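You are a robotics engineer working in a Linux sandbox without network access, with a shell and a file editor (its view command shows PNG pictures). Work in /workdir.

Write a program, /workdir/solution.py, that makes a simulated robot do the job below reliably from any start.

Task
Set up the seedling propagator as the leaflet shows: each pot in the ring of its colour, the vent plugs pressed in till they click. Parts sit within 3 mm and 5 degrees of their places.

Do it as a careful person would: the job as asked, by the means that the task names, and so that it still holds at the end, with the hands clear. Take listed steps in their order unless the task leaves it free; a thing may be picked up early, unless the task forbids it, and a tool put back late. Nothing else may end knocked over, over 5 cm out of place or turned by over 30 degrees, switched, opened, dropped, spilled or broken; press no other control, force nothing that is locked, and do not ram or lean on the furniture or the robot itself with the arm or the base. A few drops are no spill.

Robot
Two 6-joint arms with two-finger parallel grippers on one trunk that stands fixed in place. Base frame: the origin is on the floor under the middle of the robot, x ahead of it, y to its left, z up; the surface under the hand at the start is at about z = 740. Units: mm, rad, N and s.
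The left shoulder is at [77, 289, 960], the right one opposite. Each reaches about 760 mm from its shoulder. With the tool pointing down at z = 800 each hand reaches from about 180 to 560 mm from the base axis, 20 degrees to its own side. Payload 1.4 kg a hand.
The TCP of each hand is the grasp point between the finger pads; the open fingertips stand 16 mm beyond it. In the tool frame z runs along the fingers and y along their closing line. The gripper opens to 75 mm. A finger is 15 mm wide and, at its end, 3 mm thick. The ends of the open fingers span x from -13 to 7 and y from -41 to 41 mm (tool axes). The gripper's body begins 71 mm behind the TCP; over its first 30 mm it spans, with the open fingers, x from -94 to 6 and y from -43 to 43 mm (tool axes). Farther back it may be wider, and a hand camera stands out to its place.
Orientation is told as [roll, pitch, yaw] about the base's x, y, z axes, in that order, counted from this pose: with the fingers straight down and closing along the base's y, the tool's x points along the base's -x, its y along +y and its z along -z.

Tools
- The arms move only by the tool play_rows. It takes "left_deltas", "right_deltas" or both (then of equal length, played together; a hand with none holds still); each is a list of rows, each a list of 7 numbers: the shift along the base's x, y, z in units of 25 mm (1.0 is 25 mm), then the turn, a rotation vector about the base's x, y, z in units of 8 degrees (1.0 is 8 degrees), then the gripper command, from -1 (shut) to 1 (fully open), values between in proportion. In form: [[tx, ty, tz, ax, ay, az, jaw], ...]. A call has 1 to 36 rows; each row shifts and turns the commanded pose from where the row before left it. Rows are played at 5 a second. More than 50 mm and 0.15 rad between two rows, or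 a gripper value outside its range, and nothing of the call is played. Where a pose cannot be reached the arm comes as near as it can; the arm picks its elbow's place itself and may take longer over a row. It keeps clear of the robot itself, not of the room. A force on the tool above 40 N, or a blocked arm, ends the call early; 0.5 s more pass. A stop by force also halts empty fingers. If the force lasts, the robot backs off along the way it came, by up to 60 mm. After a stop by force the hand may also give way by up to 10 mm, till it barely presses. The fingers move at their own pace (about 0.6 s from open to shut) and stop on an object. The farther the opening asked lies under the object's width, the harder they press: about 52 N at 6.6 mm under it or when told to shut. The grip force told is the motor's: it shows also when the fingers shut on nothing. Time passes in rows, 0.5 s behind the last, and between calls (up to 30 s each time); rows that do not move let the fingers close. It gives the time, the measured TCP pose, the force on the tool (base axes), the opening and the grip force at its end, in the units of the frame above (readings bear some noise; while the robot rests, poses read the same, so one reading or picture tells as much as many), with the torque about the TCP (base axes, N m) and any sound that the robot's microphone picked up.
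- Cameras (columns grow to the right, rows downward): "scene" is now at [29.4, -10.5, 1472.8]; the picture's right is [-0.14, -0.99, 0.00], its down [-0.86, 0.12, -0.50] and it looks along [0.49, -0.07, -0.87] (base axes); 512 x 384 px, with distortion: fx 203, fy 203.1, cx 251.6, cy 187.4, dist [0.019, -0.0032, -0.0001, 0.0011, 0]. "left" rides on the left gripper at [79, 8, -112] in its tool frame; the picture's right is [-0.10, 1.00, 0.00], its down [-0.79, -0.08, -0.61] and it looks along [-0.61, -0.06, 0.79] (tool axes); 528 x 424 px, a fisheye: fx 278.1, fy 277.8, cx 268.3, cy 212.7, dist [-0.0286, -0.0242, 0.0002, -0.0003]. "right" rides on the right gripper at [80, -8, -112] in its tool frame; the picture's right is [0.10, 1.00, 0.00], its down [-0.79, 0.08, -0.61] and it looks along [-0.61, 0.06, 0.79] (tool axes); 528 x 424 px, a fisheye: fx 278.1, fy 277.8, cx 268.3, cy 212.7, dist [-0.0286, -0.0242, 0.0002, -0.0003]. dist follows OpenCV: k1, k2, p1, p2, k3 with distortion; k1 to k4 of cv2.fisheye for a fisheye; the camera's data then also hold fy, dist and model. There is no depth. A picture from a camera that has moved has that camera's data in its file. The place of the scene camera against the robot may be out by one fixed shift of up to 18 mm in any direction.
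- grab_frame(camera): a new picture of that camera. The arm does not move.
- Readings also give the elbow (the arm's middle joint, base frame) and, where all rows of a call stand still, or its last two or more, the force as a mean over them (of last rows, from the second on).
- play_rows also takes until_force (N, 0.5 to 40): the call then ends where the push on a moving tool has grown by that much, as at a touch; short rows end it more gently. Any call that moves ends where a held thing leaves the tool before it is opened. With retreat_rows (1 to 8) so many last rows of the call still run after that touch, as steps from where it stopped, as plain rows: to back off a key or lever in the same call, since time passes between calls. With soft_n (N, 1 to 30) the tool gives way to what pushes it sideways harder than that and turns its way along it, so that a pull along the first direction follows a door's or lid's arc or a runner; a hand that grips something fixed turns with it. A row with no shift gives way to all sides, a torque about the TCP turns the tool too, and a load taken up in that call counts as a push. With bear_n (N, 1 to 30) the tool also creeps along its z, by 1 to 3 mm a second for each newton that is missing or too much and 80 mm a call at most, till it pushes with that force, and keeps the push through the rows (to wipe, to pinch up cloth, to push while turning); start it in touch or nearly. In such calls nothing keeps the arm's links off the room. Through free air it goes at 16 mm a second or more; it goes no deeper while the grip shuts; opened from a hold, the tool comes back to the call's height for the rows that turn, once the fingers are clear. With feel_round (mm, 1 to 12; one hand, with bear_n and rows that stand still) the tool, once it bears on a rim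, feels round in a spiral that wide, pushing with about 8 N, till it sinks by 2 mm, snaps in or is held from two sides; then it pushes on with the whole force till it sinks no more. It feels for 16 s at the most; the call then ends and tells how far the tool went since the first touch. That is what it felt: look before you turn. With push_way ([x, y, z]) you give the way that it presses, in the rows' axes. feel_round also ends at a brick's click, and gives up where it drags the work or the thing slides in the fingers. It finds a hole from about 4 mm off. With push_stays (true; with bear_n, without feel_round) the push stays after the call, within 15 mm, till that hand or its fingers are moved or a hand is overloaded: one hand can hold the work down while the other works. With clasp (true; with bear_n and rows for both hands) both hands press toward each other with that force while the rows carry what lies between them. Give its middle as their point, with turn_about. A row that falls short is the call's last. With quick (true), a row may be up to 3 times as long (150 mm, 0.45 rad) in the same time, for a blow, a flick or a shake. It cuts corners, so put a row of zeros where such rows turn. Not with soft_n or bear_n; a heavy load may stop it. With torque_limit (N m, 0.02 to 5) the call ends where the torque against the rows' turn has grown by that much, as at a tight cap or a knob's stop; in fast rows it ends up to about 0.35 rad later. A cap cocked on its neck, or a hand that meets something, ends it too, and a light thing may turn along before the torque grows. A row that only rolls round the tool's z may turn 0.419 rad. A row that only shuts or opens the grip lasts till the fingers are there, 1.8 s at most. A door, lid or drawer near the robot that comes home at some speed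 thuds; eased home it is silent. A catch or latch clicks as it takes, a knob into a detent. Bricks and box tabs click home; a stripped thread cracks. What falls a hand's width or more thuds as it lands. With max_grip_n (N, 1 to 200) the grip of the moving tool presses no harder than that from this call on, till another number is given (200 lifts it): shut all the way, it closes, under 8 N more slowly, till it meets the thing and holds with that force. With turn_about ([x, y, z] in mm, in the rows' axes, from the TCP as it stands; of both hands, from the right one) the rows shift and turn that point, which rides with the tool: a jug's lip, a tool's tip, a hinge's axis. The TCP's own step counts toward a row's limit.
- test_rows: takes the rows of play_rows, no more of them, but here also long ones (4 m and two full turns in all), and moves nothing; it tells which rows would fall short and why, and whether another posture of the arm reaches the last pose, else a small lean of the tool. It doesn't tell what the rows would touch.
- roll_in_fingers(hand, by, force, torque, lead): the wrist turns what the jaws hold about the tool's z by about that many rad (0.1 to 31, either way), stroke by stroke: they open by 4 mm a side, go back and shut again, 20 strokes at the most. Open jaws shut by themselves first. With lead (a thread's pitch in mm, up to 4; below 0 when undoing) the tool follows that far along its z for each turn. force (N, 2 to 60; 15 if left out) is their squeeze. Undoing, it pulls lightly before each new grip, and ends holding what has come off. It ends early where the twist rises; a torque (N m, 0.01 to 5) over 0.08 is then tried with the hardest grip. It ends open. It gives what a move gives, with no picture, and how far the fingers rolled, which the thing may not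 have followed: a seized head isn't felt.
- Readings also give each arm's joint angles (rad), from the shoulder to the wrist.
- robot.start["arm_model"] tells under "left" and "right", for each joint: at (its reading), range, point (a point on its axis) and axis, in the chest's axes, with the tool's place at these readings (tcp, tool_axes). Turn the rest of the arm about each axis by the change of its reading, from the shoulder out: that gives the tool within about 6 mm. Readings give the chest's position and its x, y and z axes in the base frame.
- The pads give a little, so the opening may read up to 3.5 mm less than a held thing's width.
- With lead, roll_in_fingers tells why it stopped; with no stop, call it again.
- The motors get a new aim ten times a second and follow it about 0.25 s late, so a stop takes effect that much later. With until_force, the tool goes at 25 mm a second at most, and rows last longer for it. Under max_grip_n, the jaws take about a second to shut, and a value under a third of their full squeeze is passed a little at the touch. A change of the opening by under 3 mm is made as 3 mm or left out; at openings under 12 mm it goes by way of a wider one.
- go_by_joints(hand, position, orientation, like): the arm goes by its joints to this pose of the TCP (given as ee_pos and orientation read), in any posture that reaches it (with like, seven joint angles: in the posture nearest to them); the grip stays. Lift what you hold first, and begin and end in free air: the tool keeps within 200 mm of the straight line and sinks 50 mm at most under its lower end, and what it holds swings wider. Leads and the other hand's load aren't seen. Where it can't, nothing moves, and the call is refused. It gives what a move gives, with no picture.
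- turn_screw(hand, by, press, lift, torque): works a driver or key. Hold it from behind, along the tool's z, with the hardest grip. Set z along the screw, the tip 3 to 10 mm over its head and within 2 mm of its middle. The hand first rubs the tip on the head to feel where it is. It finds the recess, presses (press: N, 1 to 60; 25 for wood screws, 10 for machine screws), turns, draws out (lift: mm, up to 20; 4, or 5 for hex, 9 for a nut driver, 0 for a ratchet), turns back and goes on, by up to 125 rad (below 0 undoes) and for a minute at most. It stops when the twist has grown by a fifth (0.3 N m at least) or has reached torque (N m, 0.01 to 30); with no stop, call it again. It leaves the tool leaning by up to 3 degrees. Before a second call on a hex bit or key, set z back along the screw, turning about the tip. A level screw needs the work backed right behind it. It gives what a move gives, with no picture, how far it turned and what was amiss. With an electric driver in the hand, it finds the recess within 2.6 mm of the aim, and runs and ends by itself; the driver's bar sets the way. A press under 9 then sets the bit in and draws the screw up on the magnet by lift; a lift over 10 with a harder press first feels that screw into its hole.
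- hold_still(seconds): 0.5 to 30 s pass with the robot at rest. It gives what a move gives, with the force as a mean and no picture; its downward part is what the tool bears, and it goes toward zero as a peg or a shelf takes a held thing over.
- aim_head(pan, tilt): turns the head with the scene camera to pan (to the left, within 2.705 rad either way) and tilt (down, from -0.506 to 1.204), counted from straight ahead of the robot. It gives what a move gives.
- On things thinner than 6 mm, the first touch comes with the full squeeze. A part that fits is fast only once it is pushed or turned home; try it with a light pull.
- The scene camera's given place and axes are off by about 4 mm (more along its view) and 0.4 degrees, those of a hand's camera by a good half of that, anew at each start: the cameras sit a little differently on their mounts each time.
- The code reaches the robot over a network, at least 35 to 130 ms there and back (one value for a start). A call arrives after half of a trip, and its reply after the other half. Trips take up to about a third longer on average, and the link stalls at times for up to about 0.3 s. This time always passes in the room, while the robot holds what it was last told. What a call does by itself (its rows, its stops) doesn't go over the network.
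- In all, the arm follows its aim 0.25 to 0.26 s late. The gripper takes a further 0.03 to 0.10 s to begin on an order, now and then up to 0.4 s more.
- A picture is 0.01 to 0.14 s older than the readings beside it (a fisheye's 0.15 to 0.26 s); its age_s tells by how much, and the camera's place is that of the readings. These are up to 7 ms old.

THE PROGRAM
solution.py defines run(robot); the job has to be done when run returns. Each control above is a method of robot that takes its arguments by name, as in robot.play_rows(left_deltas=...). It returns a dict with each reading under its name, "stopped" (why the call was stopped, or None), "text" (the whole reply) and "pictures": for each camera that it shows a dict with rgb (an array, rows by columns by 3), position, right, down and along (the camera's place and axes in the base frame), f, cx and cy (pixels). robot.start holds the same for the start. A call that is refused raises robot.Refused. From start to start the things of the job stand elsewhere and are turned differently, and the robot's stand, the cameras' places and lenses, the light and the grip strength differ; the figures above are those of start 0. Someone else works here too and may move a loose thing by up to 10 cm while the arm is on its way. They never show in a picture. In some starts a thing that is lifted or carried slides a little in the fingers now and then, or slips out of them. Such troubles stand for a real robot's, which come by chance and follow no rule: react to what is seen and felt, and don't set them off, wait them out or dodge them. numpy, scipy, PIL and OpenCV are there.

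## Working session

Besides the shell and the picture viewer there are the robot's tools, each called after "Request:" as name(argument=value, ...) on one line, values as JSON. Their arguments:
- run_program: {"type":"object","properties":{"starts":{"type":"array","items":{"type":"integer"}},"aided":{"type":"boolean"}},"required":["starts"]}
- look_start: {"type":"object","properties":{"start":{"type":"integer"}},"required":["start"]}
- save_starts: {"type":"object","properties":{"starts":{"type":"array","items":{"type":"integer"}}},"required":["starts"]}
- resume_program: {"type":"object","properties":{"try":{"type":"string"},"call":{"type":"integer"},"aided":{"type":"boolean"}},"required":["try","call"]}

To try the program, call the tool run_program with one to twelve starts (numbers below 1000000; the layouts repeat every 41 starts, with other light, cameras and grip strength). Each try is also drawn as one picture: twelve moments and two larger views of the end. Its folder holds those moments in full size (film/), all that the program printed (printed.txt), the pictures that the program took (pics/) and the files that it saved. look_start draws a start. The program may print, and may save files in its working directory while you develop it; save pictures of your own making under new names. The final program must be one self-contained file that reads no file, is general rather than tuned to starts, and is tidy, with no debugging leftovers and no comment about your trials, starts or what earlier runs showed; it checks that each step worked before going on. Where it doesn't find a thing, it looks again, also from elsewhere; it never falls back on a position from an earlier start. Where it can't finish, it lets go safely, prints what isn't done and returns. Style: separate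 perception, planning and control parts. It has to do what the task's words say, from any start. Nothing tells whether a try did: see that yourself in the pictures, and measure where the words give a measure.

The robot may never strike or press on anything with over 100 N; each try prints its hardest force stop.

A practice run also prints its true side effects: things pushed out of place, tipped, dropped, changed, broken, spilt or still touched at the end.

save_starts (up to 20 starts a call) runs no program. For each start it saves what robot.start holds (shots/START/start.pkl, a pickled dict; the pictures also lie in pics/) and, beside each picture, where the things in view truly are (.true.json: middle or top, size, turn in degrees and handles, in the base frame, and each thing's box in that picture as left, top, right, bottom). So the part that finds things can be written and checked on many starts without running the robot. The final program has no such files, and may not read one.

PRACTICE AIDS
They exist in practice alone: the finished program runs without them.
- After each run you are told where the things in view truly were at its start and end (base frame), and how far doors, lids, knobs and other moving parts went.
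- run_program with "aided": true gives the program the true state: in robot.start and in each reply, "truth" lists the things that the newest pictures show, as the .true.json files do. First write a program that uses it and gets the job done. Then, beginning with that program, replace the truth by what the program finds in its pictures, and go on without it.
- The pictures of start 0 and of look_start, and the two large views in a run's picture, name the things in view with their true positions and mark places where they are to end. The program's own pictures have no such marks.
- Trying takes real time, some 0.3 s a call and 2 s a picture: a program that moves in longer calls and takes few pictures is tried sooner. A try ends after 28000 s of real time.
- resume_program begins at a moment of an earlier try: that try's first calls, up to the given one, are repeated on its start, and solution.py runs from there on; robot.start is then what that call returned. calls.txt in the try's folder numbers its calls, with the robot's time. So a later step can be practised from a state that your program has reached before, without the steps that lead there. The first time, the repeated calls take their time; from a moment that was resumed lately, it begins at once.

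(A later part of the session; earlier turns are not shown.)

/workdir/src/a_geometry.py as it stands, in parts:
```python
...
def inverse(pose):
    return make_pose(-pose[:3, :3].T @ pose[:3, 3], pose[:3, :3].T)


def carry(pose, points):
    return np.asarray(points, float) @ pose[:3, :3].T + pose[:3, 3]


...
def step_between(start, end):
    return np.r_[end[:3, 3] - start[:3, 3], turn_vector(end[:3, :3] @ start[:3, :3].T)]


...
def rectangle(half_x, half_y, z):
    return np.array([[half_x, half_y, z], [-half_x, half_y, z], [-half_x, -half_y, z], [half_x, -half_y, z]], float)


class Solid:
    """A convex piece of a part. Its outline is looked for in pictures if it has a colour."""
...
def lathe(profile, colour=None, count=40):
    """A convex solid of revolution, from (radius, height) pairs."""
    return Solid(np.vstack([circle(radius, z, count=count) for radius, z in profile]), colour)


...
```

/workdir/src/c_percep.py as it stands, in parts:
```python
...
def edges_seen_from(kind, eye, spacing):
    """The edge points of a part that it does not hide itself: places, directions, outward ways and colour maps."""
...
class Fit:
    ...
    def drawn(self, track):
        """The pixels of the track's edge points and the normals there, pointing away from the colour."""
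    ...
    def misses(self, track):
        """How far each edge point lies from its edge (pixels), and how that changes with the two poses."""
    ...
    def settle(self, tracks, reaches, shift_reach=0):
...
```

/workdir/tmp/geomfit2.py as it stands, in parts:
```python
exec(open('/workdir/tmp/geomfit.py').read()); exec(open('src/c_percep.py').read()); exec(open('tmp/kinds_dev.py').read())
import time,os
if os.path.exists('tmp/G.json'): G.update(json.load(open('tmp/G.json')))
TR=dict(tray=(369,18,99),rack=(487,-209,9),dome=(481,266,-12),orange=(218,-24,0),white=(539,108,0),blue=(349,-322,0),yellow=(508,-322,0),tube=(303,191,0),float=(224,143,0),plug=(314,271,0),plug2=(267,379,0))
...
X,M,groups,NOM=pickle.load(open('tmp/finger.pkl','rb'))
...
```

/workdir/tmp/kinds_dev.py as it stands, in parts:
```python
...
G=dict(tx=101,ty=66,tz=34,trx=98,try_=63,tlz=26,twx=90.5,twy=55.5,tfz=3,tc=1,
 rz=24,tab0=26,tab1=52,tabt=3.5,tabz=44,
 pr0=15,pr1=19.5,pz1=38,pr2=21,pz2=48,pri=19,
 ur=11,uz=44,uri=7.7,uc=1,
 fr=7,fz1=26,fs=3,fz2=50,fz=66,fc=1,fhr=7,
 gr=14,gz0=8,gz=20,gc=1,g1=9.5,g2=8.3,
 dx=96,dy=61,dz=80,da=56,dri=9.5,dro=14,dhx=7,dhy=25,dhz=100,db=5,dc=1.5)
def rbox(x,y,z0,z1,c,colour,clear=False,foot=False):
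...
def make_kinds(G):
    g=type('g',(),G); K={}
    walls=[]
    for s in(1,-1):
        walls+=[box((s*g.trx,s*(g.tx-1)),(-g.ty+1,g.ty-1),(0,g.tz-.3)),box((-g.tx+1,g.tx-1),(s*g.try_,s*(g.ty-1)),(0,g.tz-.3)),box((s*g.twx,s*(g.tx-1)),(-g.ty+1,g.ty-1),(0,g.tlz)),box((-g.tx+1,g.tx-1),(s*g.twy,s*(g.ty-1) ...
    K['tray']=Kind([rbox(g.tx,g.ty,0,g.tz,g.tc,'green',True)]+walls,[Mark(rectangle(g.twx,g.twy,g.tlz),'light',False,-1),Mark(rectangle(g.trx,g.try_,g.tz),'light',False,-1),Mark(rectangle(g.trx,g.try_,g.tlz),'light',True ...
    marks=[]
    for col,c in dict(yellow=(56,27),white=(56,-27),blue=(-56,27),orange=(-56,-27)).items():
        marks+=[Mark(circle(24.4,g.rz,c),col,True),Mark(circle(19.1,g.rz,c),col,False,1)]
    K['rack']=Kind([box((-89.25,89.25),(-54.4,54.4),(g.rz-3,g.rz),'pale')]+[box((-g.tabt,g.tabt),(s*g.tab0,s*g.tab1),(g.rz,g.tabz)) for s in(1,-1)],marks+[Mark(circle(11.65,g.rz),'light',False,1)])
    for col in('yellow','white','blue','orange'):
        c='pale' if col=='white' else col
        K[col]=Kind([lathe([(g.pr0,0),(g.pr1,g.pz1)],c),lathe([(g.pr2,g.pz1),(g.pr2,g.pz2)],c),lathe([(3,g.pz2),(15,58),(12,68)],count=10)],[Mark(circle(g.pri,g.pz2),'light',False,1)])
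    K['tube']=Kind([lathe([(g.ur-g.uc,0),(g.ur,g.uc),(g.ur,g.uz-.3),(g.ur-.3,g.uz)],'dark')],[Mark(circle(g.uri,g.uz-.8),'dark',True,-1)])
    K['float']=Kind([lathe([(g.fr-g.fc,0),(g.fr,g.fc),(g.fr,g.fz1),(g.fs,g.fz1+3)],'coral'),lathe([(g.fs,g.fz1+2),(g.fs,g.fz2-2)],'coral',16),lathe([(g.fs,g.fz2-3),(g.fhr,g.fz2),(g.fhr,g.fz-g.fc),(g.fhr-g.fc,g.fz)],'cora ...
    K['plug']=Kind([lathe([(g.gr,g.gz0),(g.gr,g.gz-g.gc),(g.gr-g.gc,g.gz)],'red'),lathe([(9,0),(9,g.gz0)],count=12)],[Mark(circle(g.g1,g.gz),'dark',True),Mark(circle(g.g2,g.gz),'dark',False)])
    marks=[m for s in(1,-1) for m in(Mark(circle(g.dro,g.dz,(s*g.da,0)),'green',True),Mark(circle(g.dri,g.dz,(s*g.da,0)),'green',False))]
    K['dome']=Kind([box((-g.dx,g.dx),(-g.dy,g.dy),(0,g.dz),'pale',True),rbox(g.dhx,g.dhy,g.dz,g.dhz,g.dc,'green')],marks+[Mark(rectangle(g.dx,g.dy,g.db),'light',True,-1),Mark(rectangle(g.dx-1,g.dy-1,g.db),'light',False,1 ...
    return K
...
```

```bash
cd /workdir && cat tmp/geomfit.py tmp/vis.py tmp/mont.py; cat solution.py | tail -60; cat shots/0/pics/*scene*.true.json | head -80; ls shots/0/pics start0/pics
```

```text
# development tool: bundle fit of part dimensions from edge measurements
exec(open('/workdir/src/a_geometry.py').read())
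import pickle, json, glob, sys
sys.path.insert(0,'/workdir/tmp')
_ns={}; exec(open('/workdir/tmp/vis.py').read(),_ns); Cam,find_edges,draw,mont,Rof=[_ns[k] for k in('Cam','find_edges','draw','mont','Rof')]
np.set_printoptions(precision=2,suppress=True,linewidth=160)
def side_view(cam,T,part,rmax,zmax,k=8):
    # picture resampled on the upright plane through the axis, square to the level line of sight
    d=part[:3,3]-T[:3,3]; d[2]=0; s=unit(np.cross(d,UP))
    r,z=np.meshgrid(np.arange(-rmax,rmax,1/k),np.arange(zmax,-8,-1/k))
    P=part[:3,3]+r[...,None]*s+z[...,None]*UP
    im=cam.sample(cam.rgb,cam.proj(P,T[:3,:3],T[:3,3])); im=(255*(im/255)**0.7).astype(np.uint8)[...,::-1].copy()
    for zz in range(0,int(zmax),2): cv2.line(im,(0,int((zmax-zz)*k)),(8 if zz%10 else 30,int((zmax-zz)*k)),(255,255,255))
    for rr in range(-int(rmax)//2*2,int(rmax),2): cv2.line(im,(int((rr+rmax)*k),0),(int((rr+rmax)*k),8 if rr%10 else 25),(255,255,255))
    return im
exec(open('/workdir/tmp/base.py').read())
from scipy import ndimage, optimize
import sys; sys.path.insert(0,'/workdir/tmp')
from mont import mont
class Cam:
    def __init__(s,p):
        s.rgb=p['rgb'].astype(np.float32); s.f=np.array([p['f'],p['fy']]); s.c=np.array([p['cx'],p['cy']]); s.d=np.array(p['dist'],float); s.fish=p['model']=='fisheye'
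        R=np.array([p['right'],p['down'],p['along']],float).T; u,_,v=np.linalg.svd(R); s.R=u@v; s.t=np.array(p['position'],float)
        s.K=np.array([[p['f'],0,p['cx']],[0,p['fy'],p['cy']],[0,0,1]])
    def pc(s,X):
        if s.fish:
            r=np.hypot(X[...,0],X[...,1])+1e-9; th=np.arctan2(r,X[...,2]); t2=th*th; k=s.d
            td=th*(1+t2*(k[0]+t2*(k[1]+t2*(k[2]+t2*k[3]))))
            return X[...,:2]*(td/r)[...,None]*s.f+s.c
        x=X[...,0]/X[...,2]; y=X[...,1]/X[...,2]; r2=x*x+y*y; k=s.d; g=1+r2*(k[0]+r2*(k[1]+r2*k[4]))
        return np.stack([x*g+2*k[2]*x*y+k[3]*(r2+2*x*x),y*g+k[2]*(r2+2*y*y)+2*k[3]*x*y],-1)*s.f+s.c
    def proj(s,P,R=None,t=None):
        return s.pc((P-(s.t if t is None else t))@(s.R if R is None else R))
    def rays(s,uv):
        uv=np.asarray(uv,float).reshape(-1,1,2)
        n=(cv2.fisheye.undistortPoints(uv,s.K,s.d) if s.fish else cv2.undistortPoints(uv,s.K,s.d)).reshape(-1,2)
        v=np.c_[n,np.ones(len(n))]; return v/np.linalg.norm(v,axis=1)[:,None]
    def sample(s,img,uv):
        sh=uv.shape[:-1]; u=uv.reshape(-1,sh[-1],2).astype(np.float32)
        o=cv2.remap(img,u[...,0],u[...,1],cv2.INTER_LINEAR,borderMode=cv2.BORDER_REPLICATE)
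        return o.reshape(*sh,*img.shape[2:])
def circle(c,r,n):
    a=np.arange(n)*2*np.pi/n; e=np.c_[np.cos(a),np.sin(a),0*a]
    return np.array(c)+r*e, np.c_[-e[:,1],e[:,0],0*a]
def line(a,b,n,m=0.08):
    a=np.array(a,float); b=np.array(b,float); t=np.linspace(m,1-m,n)[:,None]
    return a+(b-a)*t, np.tile((b-a)/np.linalg.norm(b-a),(n,1))
def find_edges(cam,img,uv,nrm,L):
    s=np.arange(-L-1,L+1.01,0.5); tan=np.c_[-nrm[:,1],nrm[:,0]]
    prof=sum(cam.sample(img,uv[:,None]+s[None,:,None]*nrm[:,None]+k*tan[:,None]) for k in(-1,0,1))/3
    g=np.linalg.norm(prof[:,2:]-prof[:,:-2],axis=-1); ss=s[1:-1]
    g=ndimage.gaussian_filter1d(g,1.0,axis=1,mode='nearest')
    i=np.argmax(g[:,1:-1]*np.exp(-0.5*(ss[1:-1]/L)**2),axis=1)+1; k=np.arange(len(i))
    for _ in range(2): i=np.clip(i+(g[k,i+1]>g[k,i])*1-(g[k,i-1]>g[k,i])*1,1,len(ss)-2)
    a,b,c=g[k,i-1],g[k,i],g[k,i+1]; ok=(b>=a)&(b>=c)
    off=ss[i]+0.5*0.5*(a-c)/np.minimum(a-2*b+c,-1e-6)
    return off,np.where(ok,b,0)
def perturb(R,t,x): return R@Rot.from_rotvec(x[3:]/300).as_matrix(), t+x[:3]
def draw(cam,uvs,scale=2,box=None):
    im=cv2.resize(cam.rgb.astype(np.uint8)[...,::-1],None,fx=scale,fy=scale,interpolation=cv2.INTER_CUBIC)
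    for uv,col in uvs:
        for u in uv:
            if np.all(np.abs(u)<2000): cv2.circle(im,tuple(np.round(((u+0.5)*scale-0.5)*16).astype(int)),12,col,-1,cv2.LINE_AA,4)
    if box is not None: im=im[max(0,int(box[1]*scale)):int(box[3]*scale),max(0,int(box[0]*scale)):int(box[2]*scale)]
    return im
import sys, cv2, numpy as np
def mont(files, cols, scale=1.0, out='tmp/m.png', crop=None):
    ims=[]
    for f in files:
        im=cv2.imread(f) if isinstance(f,str) else f
        if crop: im=im[crop[1]:crop[3],crop[0]:crop[2]]
        im=cv2.resize(im,None,fx=scale,fy=scale,interpolation=cv2.INTER_CUBIC)
        ims.append(im)
    h=max(i.shape[0] for i in ims); w=max(i.shape[1] for i in ims)
    rows=(len(ims)+cols-1)//cols
    M=np.zeros((rows*h,cols*w,3),np.uint8)
    for k,i in enumerate(ims):
        r,c=divmod(k,cols); M[r*h:r*h+i.shape[0],c*w:c*w+i.shape[1]]=i
    cv2.imwrite(out,M)
if __name__=='__main__':
    mont(sys.argv[4:],int(sys.argv[1]),float(sys.argv[2]),sys.argv[3])
        s.p=np.array(robot.start[name+'_ee_pos']); s.R=Rof(robot.start[name+'_orientation']); s.jaw=robot.start[name+'_opening']/37.5-1
        s.jaw=float(np.clip(s.jaw,-1,1))
    def rows(s,p,R,jaw=None,step=40,rstep=0.13,tail=0):
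        if jaw is None: jaw=s.jaw
        d=np.array(p)-s.p; rv=Rot.from_matrix(R@s.R.T).as_rotvec()
        n=int(max(1,np.ceil(np.linalg.norm(d)/step),np.ceil(np.linalg.norm(rv)/rstep)))
        return [[*map(float,d/n/25),*map(float,np.degrees(rv)/n/8),jaw]]*n+[[0,0,0,0,0,0,jaw]]*tail
    def go(s,p,R=None,jaw=None,step=40,tail=0,show=True,**kw):
        if R is None: R=s.R
        m=s.k.margin(p,R)
        if m<0: print('unreachable',s.n,p,m); return None
        rows=s.rows(p,R,jaw,step,tail=tail)
        for i in range(0,len(rows),36):
            r=s.r.play_rows(**{s.n+'_deltas':rows[i:i+36]},**kw)
        s.p=np.array(p,float); s.R=R; s.last=r
        if jaw is not None: s.jaw=jaw
        e=np.array(r[s.n+'_ee_pos'])-s.p
        if show: print(s.n,'cmd',s.p,'err',e,'rot',np.degrees(Rot.from_matrix(Rof(r[s.n+'_orientation'])@R.T).as_rotvec()),'F',r[s.n+'_contact_force'],'op',r[s.n+'_opening'],r['stopped'],'t',r['time'])
        if np.linalg.norm(e)>20:
            print(r['text']); s.p=np.array(r[s.n+'_ee_pos']); s.R=Rof(r[s.n+'_orientation'])
        return r
LOG=[]
def qof(r,n): return np.array(r[n+'_joint angles'])[[0,1,3,4,5,6]]
def qfine(A,r): return A.k.ik(np.array(r[A.n+'_ee_pos']),Rof(r[A.n+'_orientation']))
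def play_q(A,qs,tail=0,jaw=None,tag='',**kw):
    if jaw is not None: A.jaw=jaw
    rows=[]; pp,RR=A.p,A.R
    for q in qs:
        pn,Rn=A.k.fk(q)
        rows.append([*map(float,(pn-pp)/25),*map(float,np.degrees(Rot.from_matrix(Rn@RR.T).as_rotvec())/8),A.jaw]); pp,RR=pn,Rn
    rows+=[[0,0,0,0,0,0,A.jaw]]*tail
    for i in range(0,len(rows),36): r=A.r.play_rows(**{A.n+'_deltas':rows[i:i+36]},**kw)
    A.p,A.R=pp,RR; A.last=r
    LOG.append(dict(arm=A.n,tag=tag,qs=np.array(qs),r={k:v for k,v in r.items() if k not in('pictures',)}))
    return r
def goq(A,p,R,tail=1,step=0.06,**kw):
    q0=A.k.ik(A.p,A.R); q1=A.k.ik(np.array(p,float),R)
    if q1 is None or A.k.margin(p,R)<0.02: print('unreachable',p); return None
    n=int(max(1,np.ceil(abs(q1-q0).max()/step)))
    r=play_q(A,[q0+(q1-q0)*i/n for i in range(1,n+1)],tail=tail,**kw)
    e=np.array(r[A.n+'_ee_pos'])-A.p
    if np.linalg.norm(e)>25 or r['stopped']:
        print(r['text']); A.p=np.array(r[A.n+'_ee_pos']); A.R=Rof(r[A.n+'_orientation'])
    return r
def snap(robot,cam):
    g=robot.grab_frame(camera=cam); LOG[-1].setdefault('pics',{})[cam]=g['pictures'][cam]; LOG[-1]['truth']=g.get('truth'); return g['pictures'][cam]
def run(robot):
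    L=Arm(robot,'left'); A=Arm(robot,'right')
    goq(L,[250,400,1000],Rd(0,0,0))
    goq(A,[380,-60,900],Rd(0,0,30),tail=0)
    qb=A.k.ik(A.p,A.R); pb=A.p.copy(); Rb=A.R.copy()
    for j in [1,2,0]:
        for sg in [1,-1,1,-1]:
            for i in range(20):
                q=A.k.ik(A.p,A.R); q[j]+=sg*0.004
                play_q(A,[q],tag=f'j{j}')
    for sg in [-1,1,-1,1]:
        for i in range(25):
            play_q(A,[A.k.ik(A.p+[0,0,sg*1.5],A.R)],tag='z')
    pickle.dump(LOG,open('log.pkl','wb'))
{"time_s": 0.0, "things": [{"name": "green water tray", "centre": [534.0, 18.0, 757.0], "size": [202.0, 132.0, 34.0], "yaw": 86.0, "tilt": 0, "foot_top_z": [740.0, 774.0], "box": [202, 152, 253, 184]}, {"name": "grey pot rack", "centre": [478.0, -238.0, 762.0], "size": [179.0, 109.0, 44.0], "yaw": -9.0, "tilt": 0, "foot_top_z": [740.0, 784.0], "box": [277, 154, 306, 191]}, {"name": "clear dome", "centre": [644.0, 265.0, 790.0], "size": [192.0, 122.0, 100.0], "yaw": 29.0, "tilt": 0, "foot_top_z": [740.0, 840.0], "box": [146, 136, 171, 170]}, {"name": "orange seedling pot", "centre": [284.0, -409.0, 774.0], "size": [42.0, 42.0, 68.0], "yaw": 91.0, "tilt": 0, "foot_top_z": [740.0, 808.0], "box": [341, 201, 357, 215]}, {"name": "white seedling pot", "centre": [303.0, -332.0, 773.0], "size": [42.0, 42.0, 67.0], "yaw": 23.0, "tilt": 0, "foot_top_z": [740.0, 807.0], "box": [320, 199, 334, 213]}, {"name": "blue seedling pot", "centre": [482.0, -370.0, 774.0], "size": [42.0, 42.0, 68.0], "yaw": 145.0, "tilt": 0, "foot_top_z": [740.0, 808.0], "box": [316, 159, 328, 173]}, {"name": "yellow seedling pot", "centre": [388.0, -355.0, 773.0], "size": [42.0, 42.0, 66.0], "yaw": 88.0, "tilt": 0, "foot_top_z": [740.0, 806.0], "box": [319, 178, 332, 192]}, {"name": "black gauge tube", "centre":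 [374.0, 205.0, 762.0], "size": [22.0, 22.0, 44.0], "yaw": -94.0, "tilt": 0, "foot_top_z": [740.0, 784.0], "box": [176, 204, 186, 213]}, {"name": "orange float", "centre": [352.0, 103.0, 773.0], "size": [14.0, 14.0, 66.0], "yaw": 80.0, "tilt": 0, "foot_top_z": [740.0, 806.0], "box": [205, 203, 212, 213]}, {"name": "red vent plug", "centre": [344.0, -164.0, 750.0], "size": [28.0, 28.0, 20.0], "yaw": 85.0, "tilt": 0, "foot_top_z": [740.0, 760.0], "box": [275, 200, 283, 208]}, {"name": "red vent plug", "centre": [321.0, 248.0, 750.0], "size": [28.0, 28.0, 20.0], "yaw": 52.0, "tilt": 0, "foot_top_z": [740.0, 760.0], "box": [165, 219, 174, 227]}, {"name": "orange seal ring", "centre": [425.0, -725.0, 742.0], "size": [46.0, 46.0, 5.0], "yaw": 90.0, "tilt": 0, "foot_top_z": [740.0, 745.0]}, {"name": "sealed seedling dish", "centre": [345.0, 420.0, 748.0], "size": [54.0, 54.0, 17.0], "yaw": 90.0, "tilt": 0, "foot_top_z": [740.0, 757.0], "box": [113, 216, 131, 231]}, {"name": "moss brick", "centre": [465.0, 420.0, 748.0], "size": [75.0, 48.0, 17.0], "yaw": -2.0, "tilt": 0, "foot_top_z": [740.0, 757.0], "box": [118, 185, 136, 204]}, {"name": "green filter cap", "centre": [530.0, -720.0, 778.0], "size": [47.0, 47.0, 40.0], "yaw": -90.0, "tilt": 0, "foot_top_z": [758.0, 798.0]}, {"name": "yellow filter screen", "centre": [425.0, -805.0, 769.0], "size": [24.0, 24.0, 58.0], "yaw": 90.0, "tilt": 0, "foot_top_z": [740.0, 798.0]}]}shots/0/pics:
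000_left.json
000_left.png
000_left.true.json
000_right.json
000_right.png
000_right.true.json
000_scene.json
000_scene.png
000_scene.true.json

start0/pics:
000_left.json
000_left.png
000_right.json
000_right.png
000_scene.json
000_scene.png
```

View /workdir/tmp/m.png

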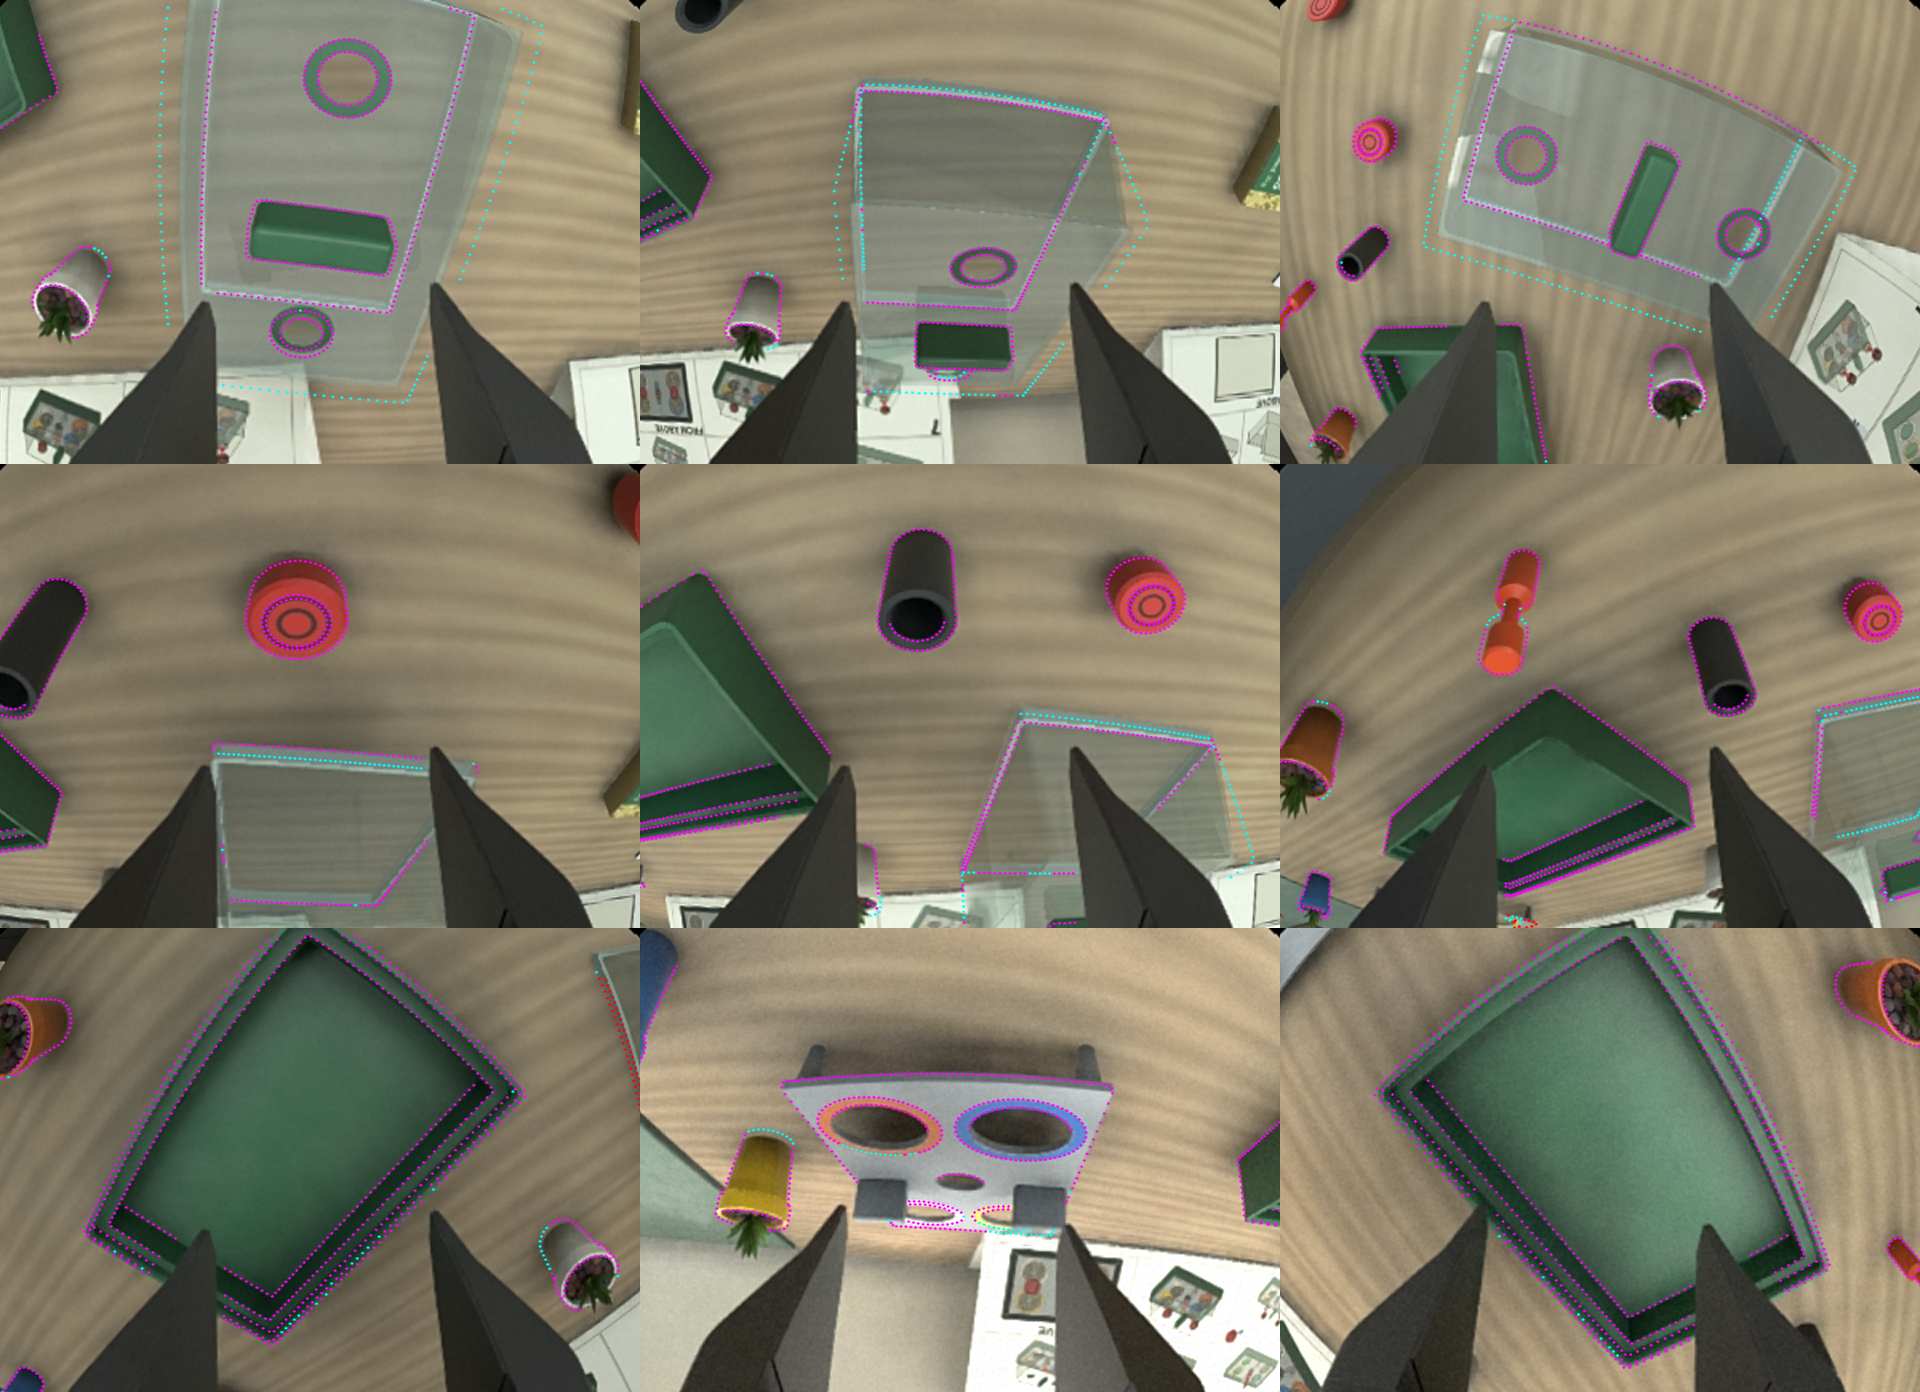

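View /workdir/start0/pics/000_scene.png

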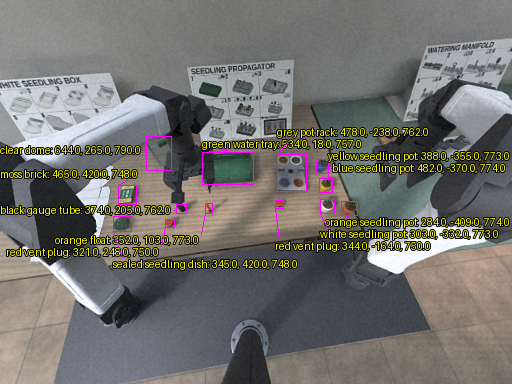

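```bash
cd /workdir && python - <<'E'
import re
s=open('tmp/kinds_dev.py').read()
s=s.replace("dx=96,dy=61,dz=80,","dx=96,dy=61,dtx=89,dty=54,dz=80,")
s=s.replace("box((-g.dx,g.dx),(-g.dy,g.dy),(0,g.dz),'pale',True)","Solid(np.vstack([rectangle(g.dx,g.dy,0),rectangle(g.dx,g.dy,g.db),rectangle(g.dtx,g.dty,g.dz)]),'pale',True)")
s=s.replace("lathe([(g.fs,g.fz2-3),(g.fhr,g.fz2),","lathe([(g.fs,g.fz2-g.fk2),(g.fhr,g.fz2),").replace("(g.fs,g.fz1+3)","(g.fs,g.fz1+g.fk1)").replace("fhr=7,","fhr=6,fk1=3,fk2=3,")
open('tmp/kinds_dev.py','w').write(s)
E
cat > tmp/dimfit.py <<'E'
import sys; sys.argv=['x','q']
exec(open('/workdir/tmp/geomfit2.py').read())
from scipy.spatial import cKDTree
import copy
GROUP=dict(tray='t',rack='r',dome='d',tube='u',float='f',plug='g',yellow='p',white='p',blue='p',orange='p')
FIX={'tx','ty','tz','tab0','tab1','tabt','tabz','uz','fz','gz','dhz','rz'}
names=[k for k in G if k not in FIX]
def dense(f,t,kind):
    cam=f.tool@f.mount; eye=carry(inverse(t.pose),cam[:3,3])
    tt=copy.copy(t); tt.edges=edges_seen_from(kind,eye,0.003); px,n=f.drawn(tt); return px,n,tt.edges[3]
def dist(f,t,kind):
    px,n,ch=dense(f,t,kind)
    a=np.c_[px,6*n,ch*100]; d,i=cKDTree(a).query(np.c_[t.base,6*t.normals,t.edges[3]*100])
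    return np.where(d<3,((px[i]-t.base)*n[i]).sum(1),np.nan)
for it in range(4):
    K=make_kinds(G); KK={}
    for k in names:
        G2=dict(G); G2[k]+=0.3; KK[k]=make_kinds(G2)
    N=np.eye(len(names))/3**2; b=np.zeros(len(names)); M={}
    for f in fits:
        for t in f.tracks: t.kind=K[t.name.rstrip('2')]
        ts=f.settle([t for t in f.tracks if t.count>=10 and t.match>0.3],(3,2))
        if not ts: continue
        w=1/np.concatenate([f.tool_spread]+[t.spread for t in ts])**2; P=len(w)
        A=np.diag(np.r_[w,np.zeros(len(names))]); g=np.r_[w*np.concatenate([step_between(f.expected,f.tool)]+[step_between(t.expected,t.pose) for t in ts]),np.zeros(len(names))]
        for j,t in enumerate(ts):
            M.setdefault(t.name,[]).append(t.match)
            miss,sl=f.misses(t); t.base=f.drawn(t)[0]; J=np.zeros((len(miss),P+len(names))); J[:,:6]=sl[:,:6]; J[:,6+6*j:12+6*j]=sl[:,6:]
            d0=dist(f,t,t.kind)
            for i,k in enumerate(names):
                if k[0]==GROUP[t.name.rstrip('2')]: J[:,P+i]=np.nan_to_num(dist(f,t,KK[k][t.name.rstrip('2')])-d0)/0.3
            tr=t.weights/(1+(miss/1.0)**2)/0.5**2
            A+=J.T@(tr[:,None]*J); g+=J.T@(tr*miss)
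        S=A[P:,:P]@np.linalg.inv(A[:P,:P]); N+=A[P:,P:]-S@A[:P,P:]; b+=g[P:]-S@g[:P]
    st=-np.linalg.solve(N,b); sd=np.sqrt(np.diag(np.linalg.inv(N)))
    for k,s in zip(names,st): G[k]=round(float(G[k]+np.clip(s,-2,2)),2)
    for k in('tc','uc','fc','gc','dc','fk1','fk2'): G[k]=max(G[k],0.2)
    print(it,{k:round(float(np.mean(v)),2) for k,v in M.items()})
print(' '.join(f'{k}={G[k]}({s:.2f})' for k,s in zip(names,sd)))
json.dump(G,open('tmp/G.json','w'))
E
time python tmp/dimfit.py && python tmp/geomfit2.py
```

```text
0 {'tray': 0.9, 'rack': 0.87, 'dome': 0.57, 'white': 0.71, 'tube': 0.95, 'plug': 0.81, 'plug2': 0.7, 'orange': 0.74, 'float': 0.87, 'blue': 0.77, 'yellow': 0.77}
1 {'tray': 0.94, 'rack': 0.88, 'dome': 0.68, 'white': 0.81, 'tube': 0.95, 'plug': 0.84, 'plug2': 0.73, 'orange': 0.86, 'float': 0.93, 'blue': 0.81, 'yellow': 0.85}
2 {'tray': 0.94, 'rack': 0.88, 'dome': 0.82, 'white': 0.8, 'tube': 0.95, 'plug': 0.84, 'plug2': 0.72, 'orange': 0.89, 'float': 0.97, 'blue': 0.82, 'yellow': 0.86}
3 {'tray': 0.94, 'rack': 0.88, 'dome': 0.85, 'white': 0.79, 'tube': 0.95, 'plug': 0.83, 'plug2': 0.72, 'orange': 0.89, 'float': 0.97, 'blue': 0.81, 'yellow': 0.86}
trx=98.18(0.05) try_=62.98(0.03) tlz=24.42(0.03) twx=91.13(0.05) twy=56.1(0.03) tfz=2.86(0.04) tc=2.88(0.05) pr0=15.0(0.04) pr1=19.42(0.05) pz1=34.83(0.12) pr2=21.05(0.02) pz2=44.69(0.06) pri=19.1(0.04) ur=10.82(0.02) uri=7.16(0.04) uc=1.11(0.13) fr=6.7(0.04) fz1=30.35(0.20) fs=2.9(0.07) fz2=52.17(0.26) fc=0.68(0.12) fhr=5.8(0.04) fk1=1.0(3.00) fk2=3.41(0.61) gr=13.9(0.03) gz0=5.93(0.09) gc=1.54(0.07) g1=9.61(0.02) g2=7.9(0.02) dx=94.85(0.06) dy=59.72(0.03) dtx=87.12(0.07) dty=53.02(0.04) dz=78.51(0.04) da=54.96(0.04) dri=9.46(0.02) dro=13.88(0.02) dhx=6.2(0.04) dhy=23.54(0.04) db=10.27(0.04) dc=1.18(0.09)
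21 left 0.13 [-3.32 -0.1  -2.02  0.05  2.18  1.73] tray:83/0.96 rack:47/0.80 dome:439/0.97 white:50/0.96
23 left 0.09 [-3.65  0.57 -4.23 -0.34  2.54  1.6 ] tray:37/1.00 dome:445/0.92 white:58/0.95
26 left 0.14 [-2.61  2.52 -1.95  0.09  2.27  2.06] tray:236/0.85 rack:74/0.75 dome:444/0.92 white:28/0.98 tube:33/0.83 plug:50/0.86
28 left 0.11 [-2.9   3.14 -8.36 -0.81  2.49  1.43] tray:194/0.97 rack:64/0.45 dome:421/0.86 white:48/0.89
31 left 0.13 [ -2.22   2.43 -10.24  -0.99   2.41   1.16] tray:173/0.99 rack:62/0.32 dome:384/0.84 white:49/0.74 tube:46/1.00 plug:62/1.00
34 left 0.16 [-2.89  0.31 -1.73  0.11  2.1   1.84] tray:365/0.91 rack:103/0.85 dome:387/0.91 tube:39/0.93 plug:68/0.94 plug2:56/0.98
37 left 0.19 [-2.01  7.77 -3.43  0.49  2.48  2.05] tray:95/0.99 dome:420/0.94 orange:23/0.95 white:50/0.94 tube:36/1.00 float:32/0.99 plug:58/0.98
41 left 0.17 [-0.16  2.92 -3.94  0.71  1.83  1.84] tray:138/0.90 dome:320/0.95 white:60/0.95 tube:40/0.71 float:16/1.00 plug:51/0.81 plug2:38/0.71
44 left 0.16 [-3.22  0.11 -1.47  0.09  2.29  1.84] tray:376/0.91 rack:102/0.81 dome:361/0.90 tube:39/0.98 plug:69/0.93 plug2:62/0.97
46 left 0.14 [-3.47  0.42 -1.68  0.09  2.09  1.84] tray:249/0.93 rack:30/0.38 dome:117/0.99 tube:60/1.00 float:23/1.00 plug:100/0.98 plug2:89/1.00
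48 left 0.12 [-3.75 -0.15  0.16 -0.05  2.24  1.66] tray:229/0.96 rack:21/0.43 dome:119/0.89 tube:65/1.00 plug:109/1.00 plug2:88/1.00
51 left 0.12 [-3.28  2.02 -6.53 -0.61  2.41  1.52] tray:193/0.96 rack:55/0.28 dome:164/0.97 tube:86/1.00 plug:137/1.00
53 left 0.28 [-2.92  4.62 -1.18  1.03  1.19  2.02] tray:326/0.91 rack:121/0.79 dome:103/0.96 tube:55/1.00 float:43/1.00 plug:83/1.00 plug2:65/0.98
56 left 0.25 [-2.25  5.21 -7.5   0.19  2.16  1.84] tray:343/0.94 rack:106/0.60 dome:232/0.76 white:22/0.76 tube:81/1.00 plug:101/1.00
58 left 0.18 [ 0.36  9.74 -2.31  1.6   1.69  2.04] tray:126/1.00 dome:208/0.94 orange:57/0.82 tube:29/1.00 float:37/1.00 plug:67/1.00
61 left 0.18 [-1.88  8.88 -7.94  1.05  2.41  1.5 ] tray:281/0.98 rack:23/0.36 dome:274/0.80 orange:60/0.83 blue:29/0.92 tube:62/0.98 float:64/1.00 plug:75/1.00
63 left 0.18 [-1.56  6.79 -2.37  1.52  1.69  1.8 ] tray:269/0.97 dome:268/0.97 orange:50/0.77 white:26/0.83 blue:29/0.89 tube:39/1.00 float:25/0.95 plug:62/0.98
66 left 0.14 [ 1.49 10.54 -4.17  1.84  1.61  2.07] tray:558/0.94 dome:128/0.91 orange:60/0.92 white:57/0.80 blue:39/0.84
70 right 0.13 [-1.9  -2.14  3.81 -0.56  1.08  0.14] tray:167/0.93 rack:418/1.00 dome:16/0.99 white:41/0.89 yellow:62/0.94
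72 right 0.10 [-1.87 -0.41  3.28 -0.43  1.11  0.44] tray:80/0.97 rack:404/1.00 white:34/0.95 yellow:72/0.95
75 right 0.15 [-3.88 -2.65 -0.05 -0.78  1.25  0.24] tray:124/0.90 rack:455/0.94 dome:22/0.86 white:41/0.77 yellow:67/0.94
77 right 0.14 [-4.12 -2.4  -2.86 -1.01  1.22  0.24] tray:128/1.00 rack:382/0.82 dome:43/0.55 white:28/0.48 blue:44/0.86 yellow:66/0.89
80 right 0.14 [-2.28  1.49  3.66 -0.86  0.85  0.32] tray:269/0.90 rack:402/1.00 dome:66/0.90 white:39/0.87 blue:40/0.76 yellow:54/0.80
82 right 0.12 [ 1.73 -7.52  2.88 -0.91  0.9  -0.15] tray:25/1.00 rack:466/1.00 orange:32/0.96 blue:36/0.81
85 right 0.18 [-0.25 -5.24  0.   -0.89  0.88  0.41] tray:149/0.87 rack:546/0.97 dome:160/0.53 orange:41/0.89 white:39/0.57 plug:25/0.37
87 right 0.14 [-1.61 -0.47  3.61 -0.7   0.91  0.12] tray:269/0.91 rack:399/0.99 dome:68/0.89 white:39/0.83 blue:43/0.79 yellow:53/0.89
90 right 0.13 [-2.65  2.3   3.92 -0.15  0.85  0.33] tray:142/1.00 rack:191/0.87 dome:19/0.99 white:32/0.78 blue:81/0.91 yellow:55/0.67
92 right 0.12 [-4.3   0.81  0.31 -0.16  1.24  0.37] tray:72/1.00 rack:283/0.91 white:30/0.72 blue:95/0.79 yellow:59/0.61
95 right 0.21 [-0.77 -2.53  2.07 -1.54  0.66  0.02] tray:312/0.95 rack:341/0.96 dome:46/0.86 orange:54/0.83 white:25/0.88 yellow:47/0.86 tube:30/0.83 float:32/1.00 plug:30/0.62 plug2:29/0.49
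97 right 0.11 [ 2.17 -7.41 -2.49 -1.71  0.72  0.  ] tray:553/0.92 dome:25/1.00 orange:55/0.96 float:46/0.98
99 right 0.12 [-0.06 -9.45 -6.87 -1.53  0.68  0.54] tray:381/0.94 dome:236/0.63 tube:36/0.99 float:51/1.00 plug2:31/0.48
0 right 0.08 [ 1.74  3.96  3.15 -0.3   1.19  0.21] rack:408/0.99 blue:25/0.88 yellow:20/0.93
0 right 0.07 [2.16 3.93 1.08 0.3  1.89 0.11] rack:230/1.00 blue:47/0.92 yellow:57/0.92
0 right 0.08 [ 0.48  2.88  1.35 -0.83  1.18 -0.23] rack:378/0.95 blue:48/0.88 yellow:45/0.86
0 right 0.08 [-0.89  4.09  3.21  0.17  1.09  0.2 ] rack:367/1.00 blue:68/0.86 yellow:66/0.94
0 right 0.08 [-2.69  3.44  1.88 -0.19  1.15  0.13] rack:387/0.99 blue:58/0.87 yellow:51/0.91
0 right 0.11 [-2.97  1.26  1.26 -0.8   1.26  0.11] tray:31/0.88 rack:350/0.98 yellow:51/0.91
0 right 0.13 [-3.82 -2.23 -1.21 -1.35  1.01  0.08] tray:307/0.94 rack:289/0.98 dome:189/0.84 white:39/0.92 yellow:48/0.86
0 right 0.16 [-3.43 -2.37  1.15 -0.53  1.12  0.34] tray:291/0.96 rack:377/0.99 dome:138/0.58 white:21/0.91 yellow:26/0.88 tube:15/1.00 plug:28/0.58 plug2:26/0.64
0 right 0.17 [-1.83 -5.56  1.51 -1.35  1.03  0.17] tray:170/0.93 rack:405/0.96 dome:22/0.87 orange:49/0.90 white:37/0.89 yellow:35/0.83 tube:19/1.00 float:30/0.97 plug2:21/0.49
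0 right 0.13 [-0.3  -7.2   0.57 -1.34  0.82 -0.02] tray:212/1.00 rack:290/1.00 dome:57/0.82 orange:38/0.95 white:41/0.87 float:27/0.93
0 right 0.12 [ 1.73 -7.89  1.58 -1.21  0.94  0.09] tray:189/0.94 rack:335/1.00 dome:31/1.00 orange:41/0.92 white:42/0.72
0 right 0.18 [ 0.82 -5.64  1.36 -0.96  0.92  0.39] tray:245/0.97 rack:407/0.98 white:27/0.90 blue:49/0.79 tube:15/1.00 float:18/1.00 plug:28/0.58
0 right 0.07 [-1.46 -0.22 -5.17 -0.43  1.26  0.04] rack:415/0.99 blue:24/0.85 yellow:14/0.99
0 right 0.07 [ 0.92  0.04 -7.19  0.11  2.04 -0.03] rack:225/0.99 blue:49/0.84 yellow:59/0.83
0 right 0.08 [ 0.37 -4.52 -3.97 -0.98  1.24 -0.43] rack:387/0.97 blue:51/0.88 yellow:47/0.83
0 right 0.09 [-0.63 -0.62 -4.74 -0.06  1.24 -0.04] rack:365/0.99 blue:71/0.75 yellow:66/0.88
0 right 0.08 [ 0.58 -1.86 -4.93 -0.39  1.35 -0.06] rack:380/0.99 blue:52/0.81 yellow:53/0.94
0 right 0.08 [ 2.25 -5.47 -4.1  -0.82  1.4  -0.21] tray:16/0.79 rack:347/0.98 yellow:53/0.89
0 right 0.18 [ 3.41 -4.38 -6.74 -1.43  1.28 -0.09] tray:292/0.99 rack:280/0.99 dome:177/0.76 white:40/0.89 yellow:50/0.80
0 right 0.19 [ 3.07 -0.8  -5.2  -0.62  1.43  0.1 ] tray:223/0.93 rack:382/0.99 dome:142/0.43 white:24/0.81 yellow:24/0.96 tube:15/1.00 plug:28/0.62 plug2:26/0.49
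0 right 0.16 [ 4.22 -4.06 -5.13 -1.42  1.17 -0.05] tray:163/0.99 rack:401/0.98 dome:16/0.85 orange:43/0.90 white:37/0.78 yellow:32/0.94 tube:23/0.91 float:30/0.93 plug2:27/0.59
0 right 0.13 [ 3.86 -3.19 -6.37 -1.44  0.93 -0.21] tray:221/1.00 rack:278/1.00 dome:46/0.66 orange:39/0.85 white:42/0.82 float:27/0.93
0 right 0.12 [ 4.3  -4.08 -5.88 -1.21  0.94 -0.09] tray:193/0.89 rack:330/1.00 dome:18/1.00 orange:41/0.90 white:40/0.85
0 right 0.16 [ 1.86  0.65 -4.59 -1.04  1.08  0.13] tray:253/0.94 rack:404/1.00 white:25/0.70 blue:45/0.62 tube:14/1.00 float:17/0.96 plug:28/0.49
real	0m51.193s
user	1m12.101s
sys	0m1.034s
```

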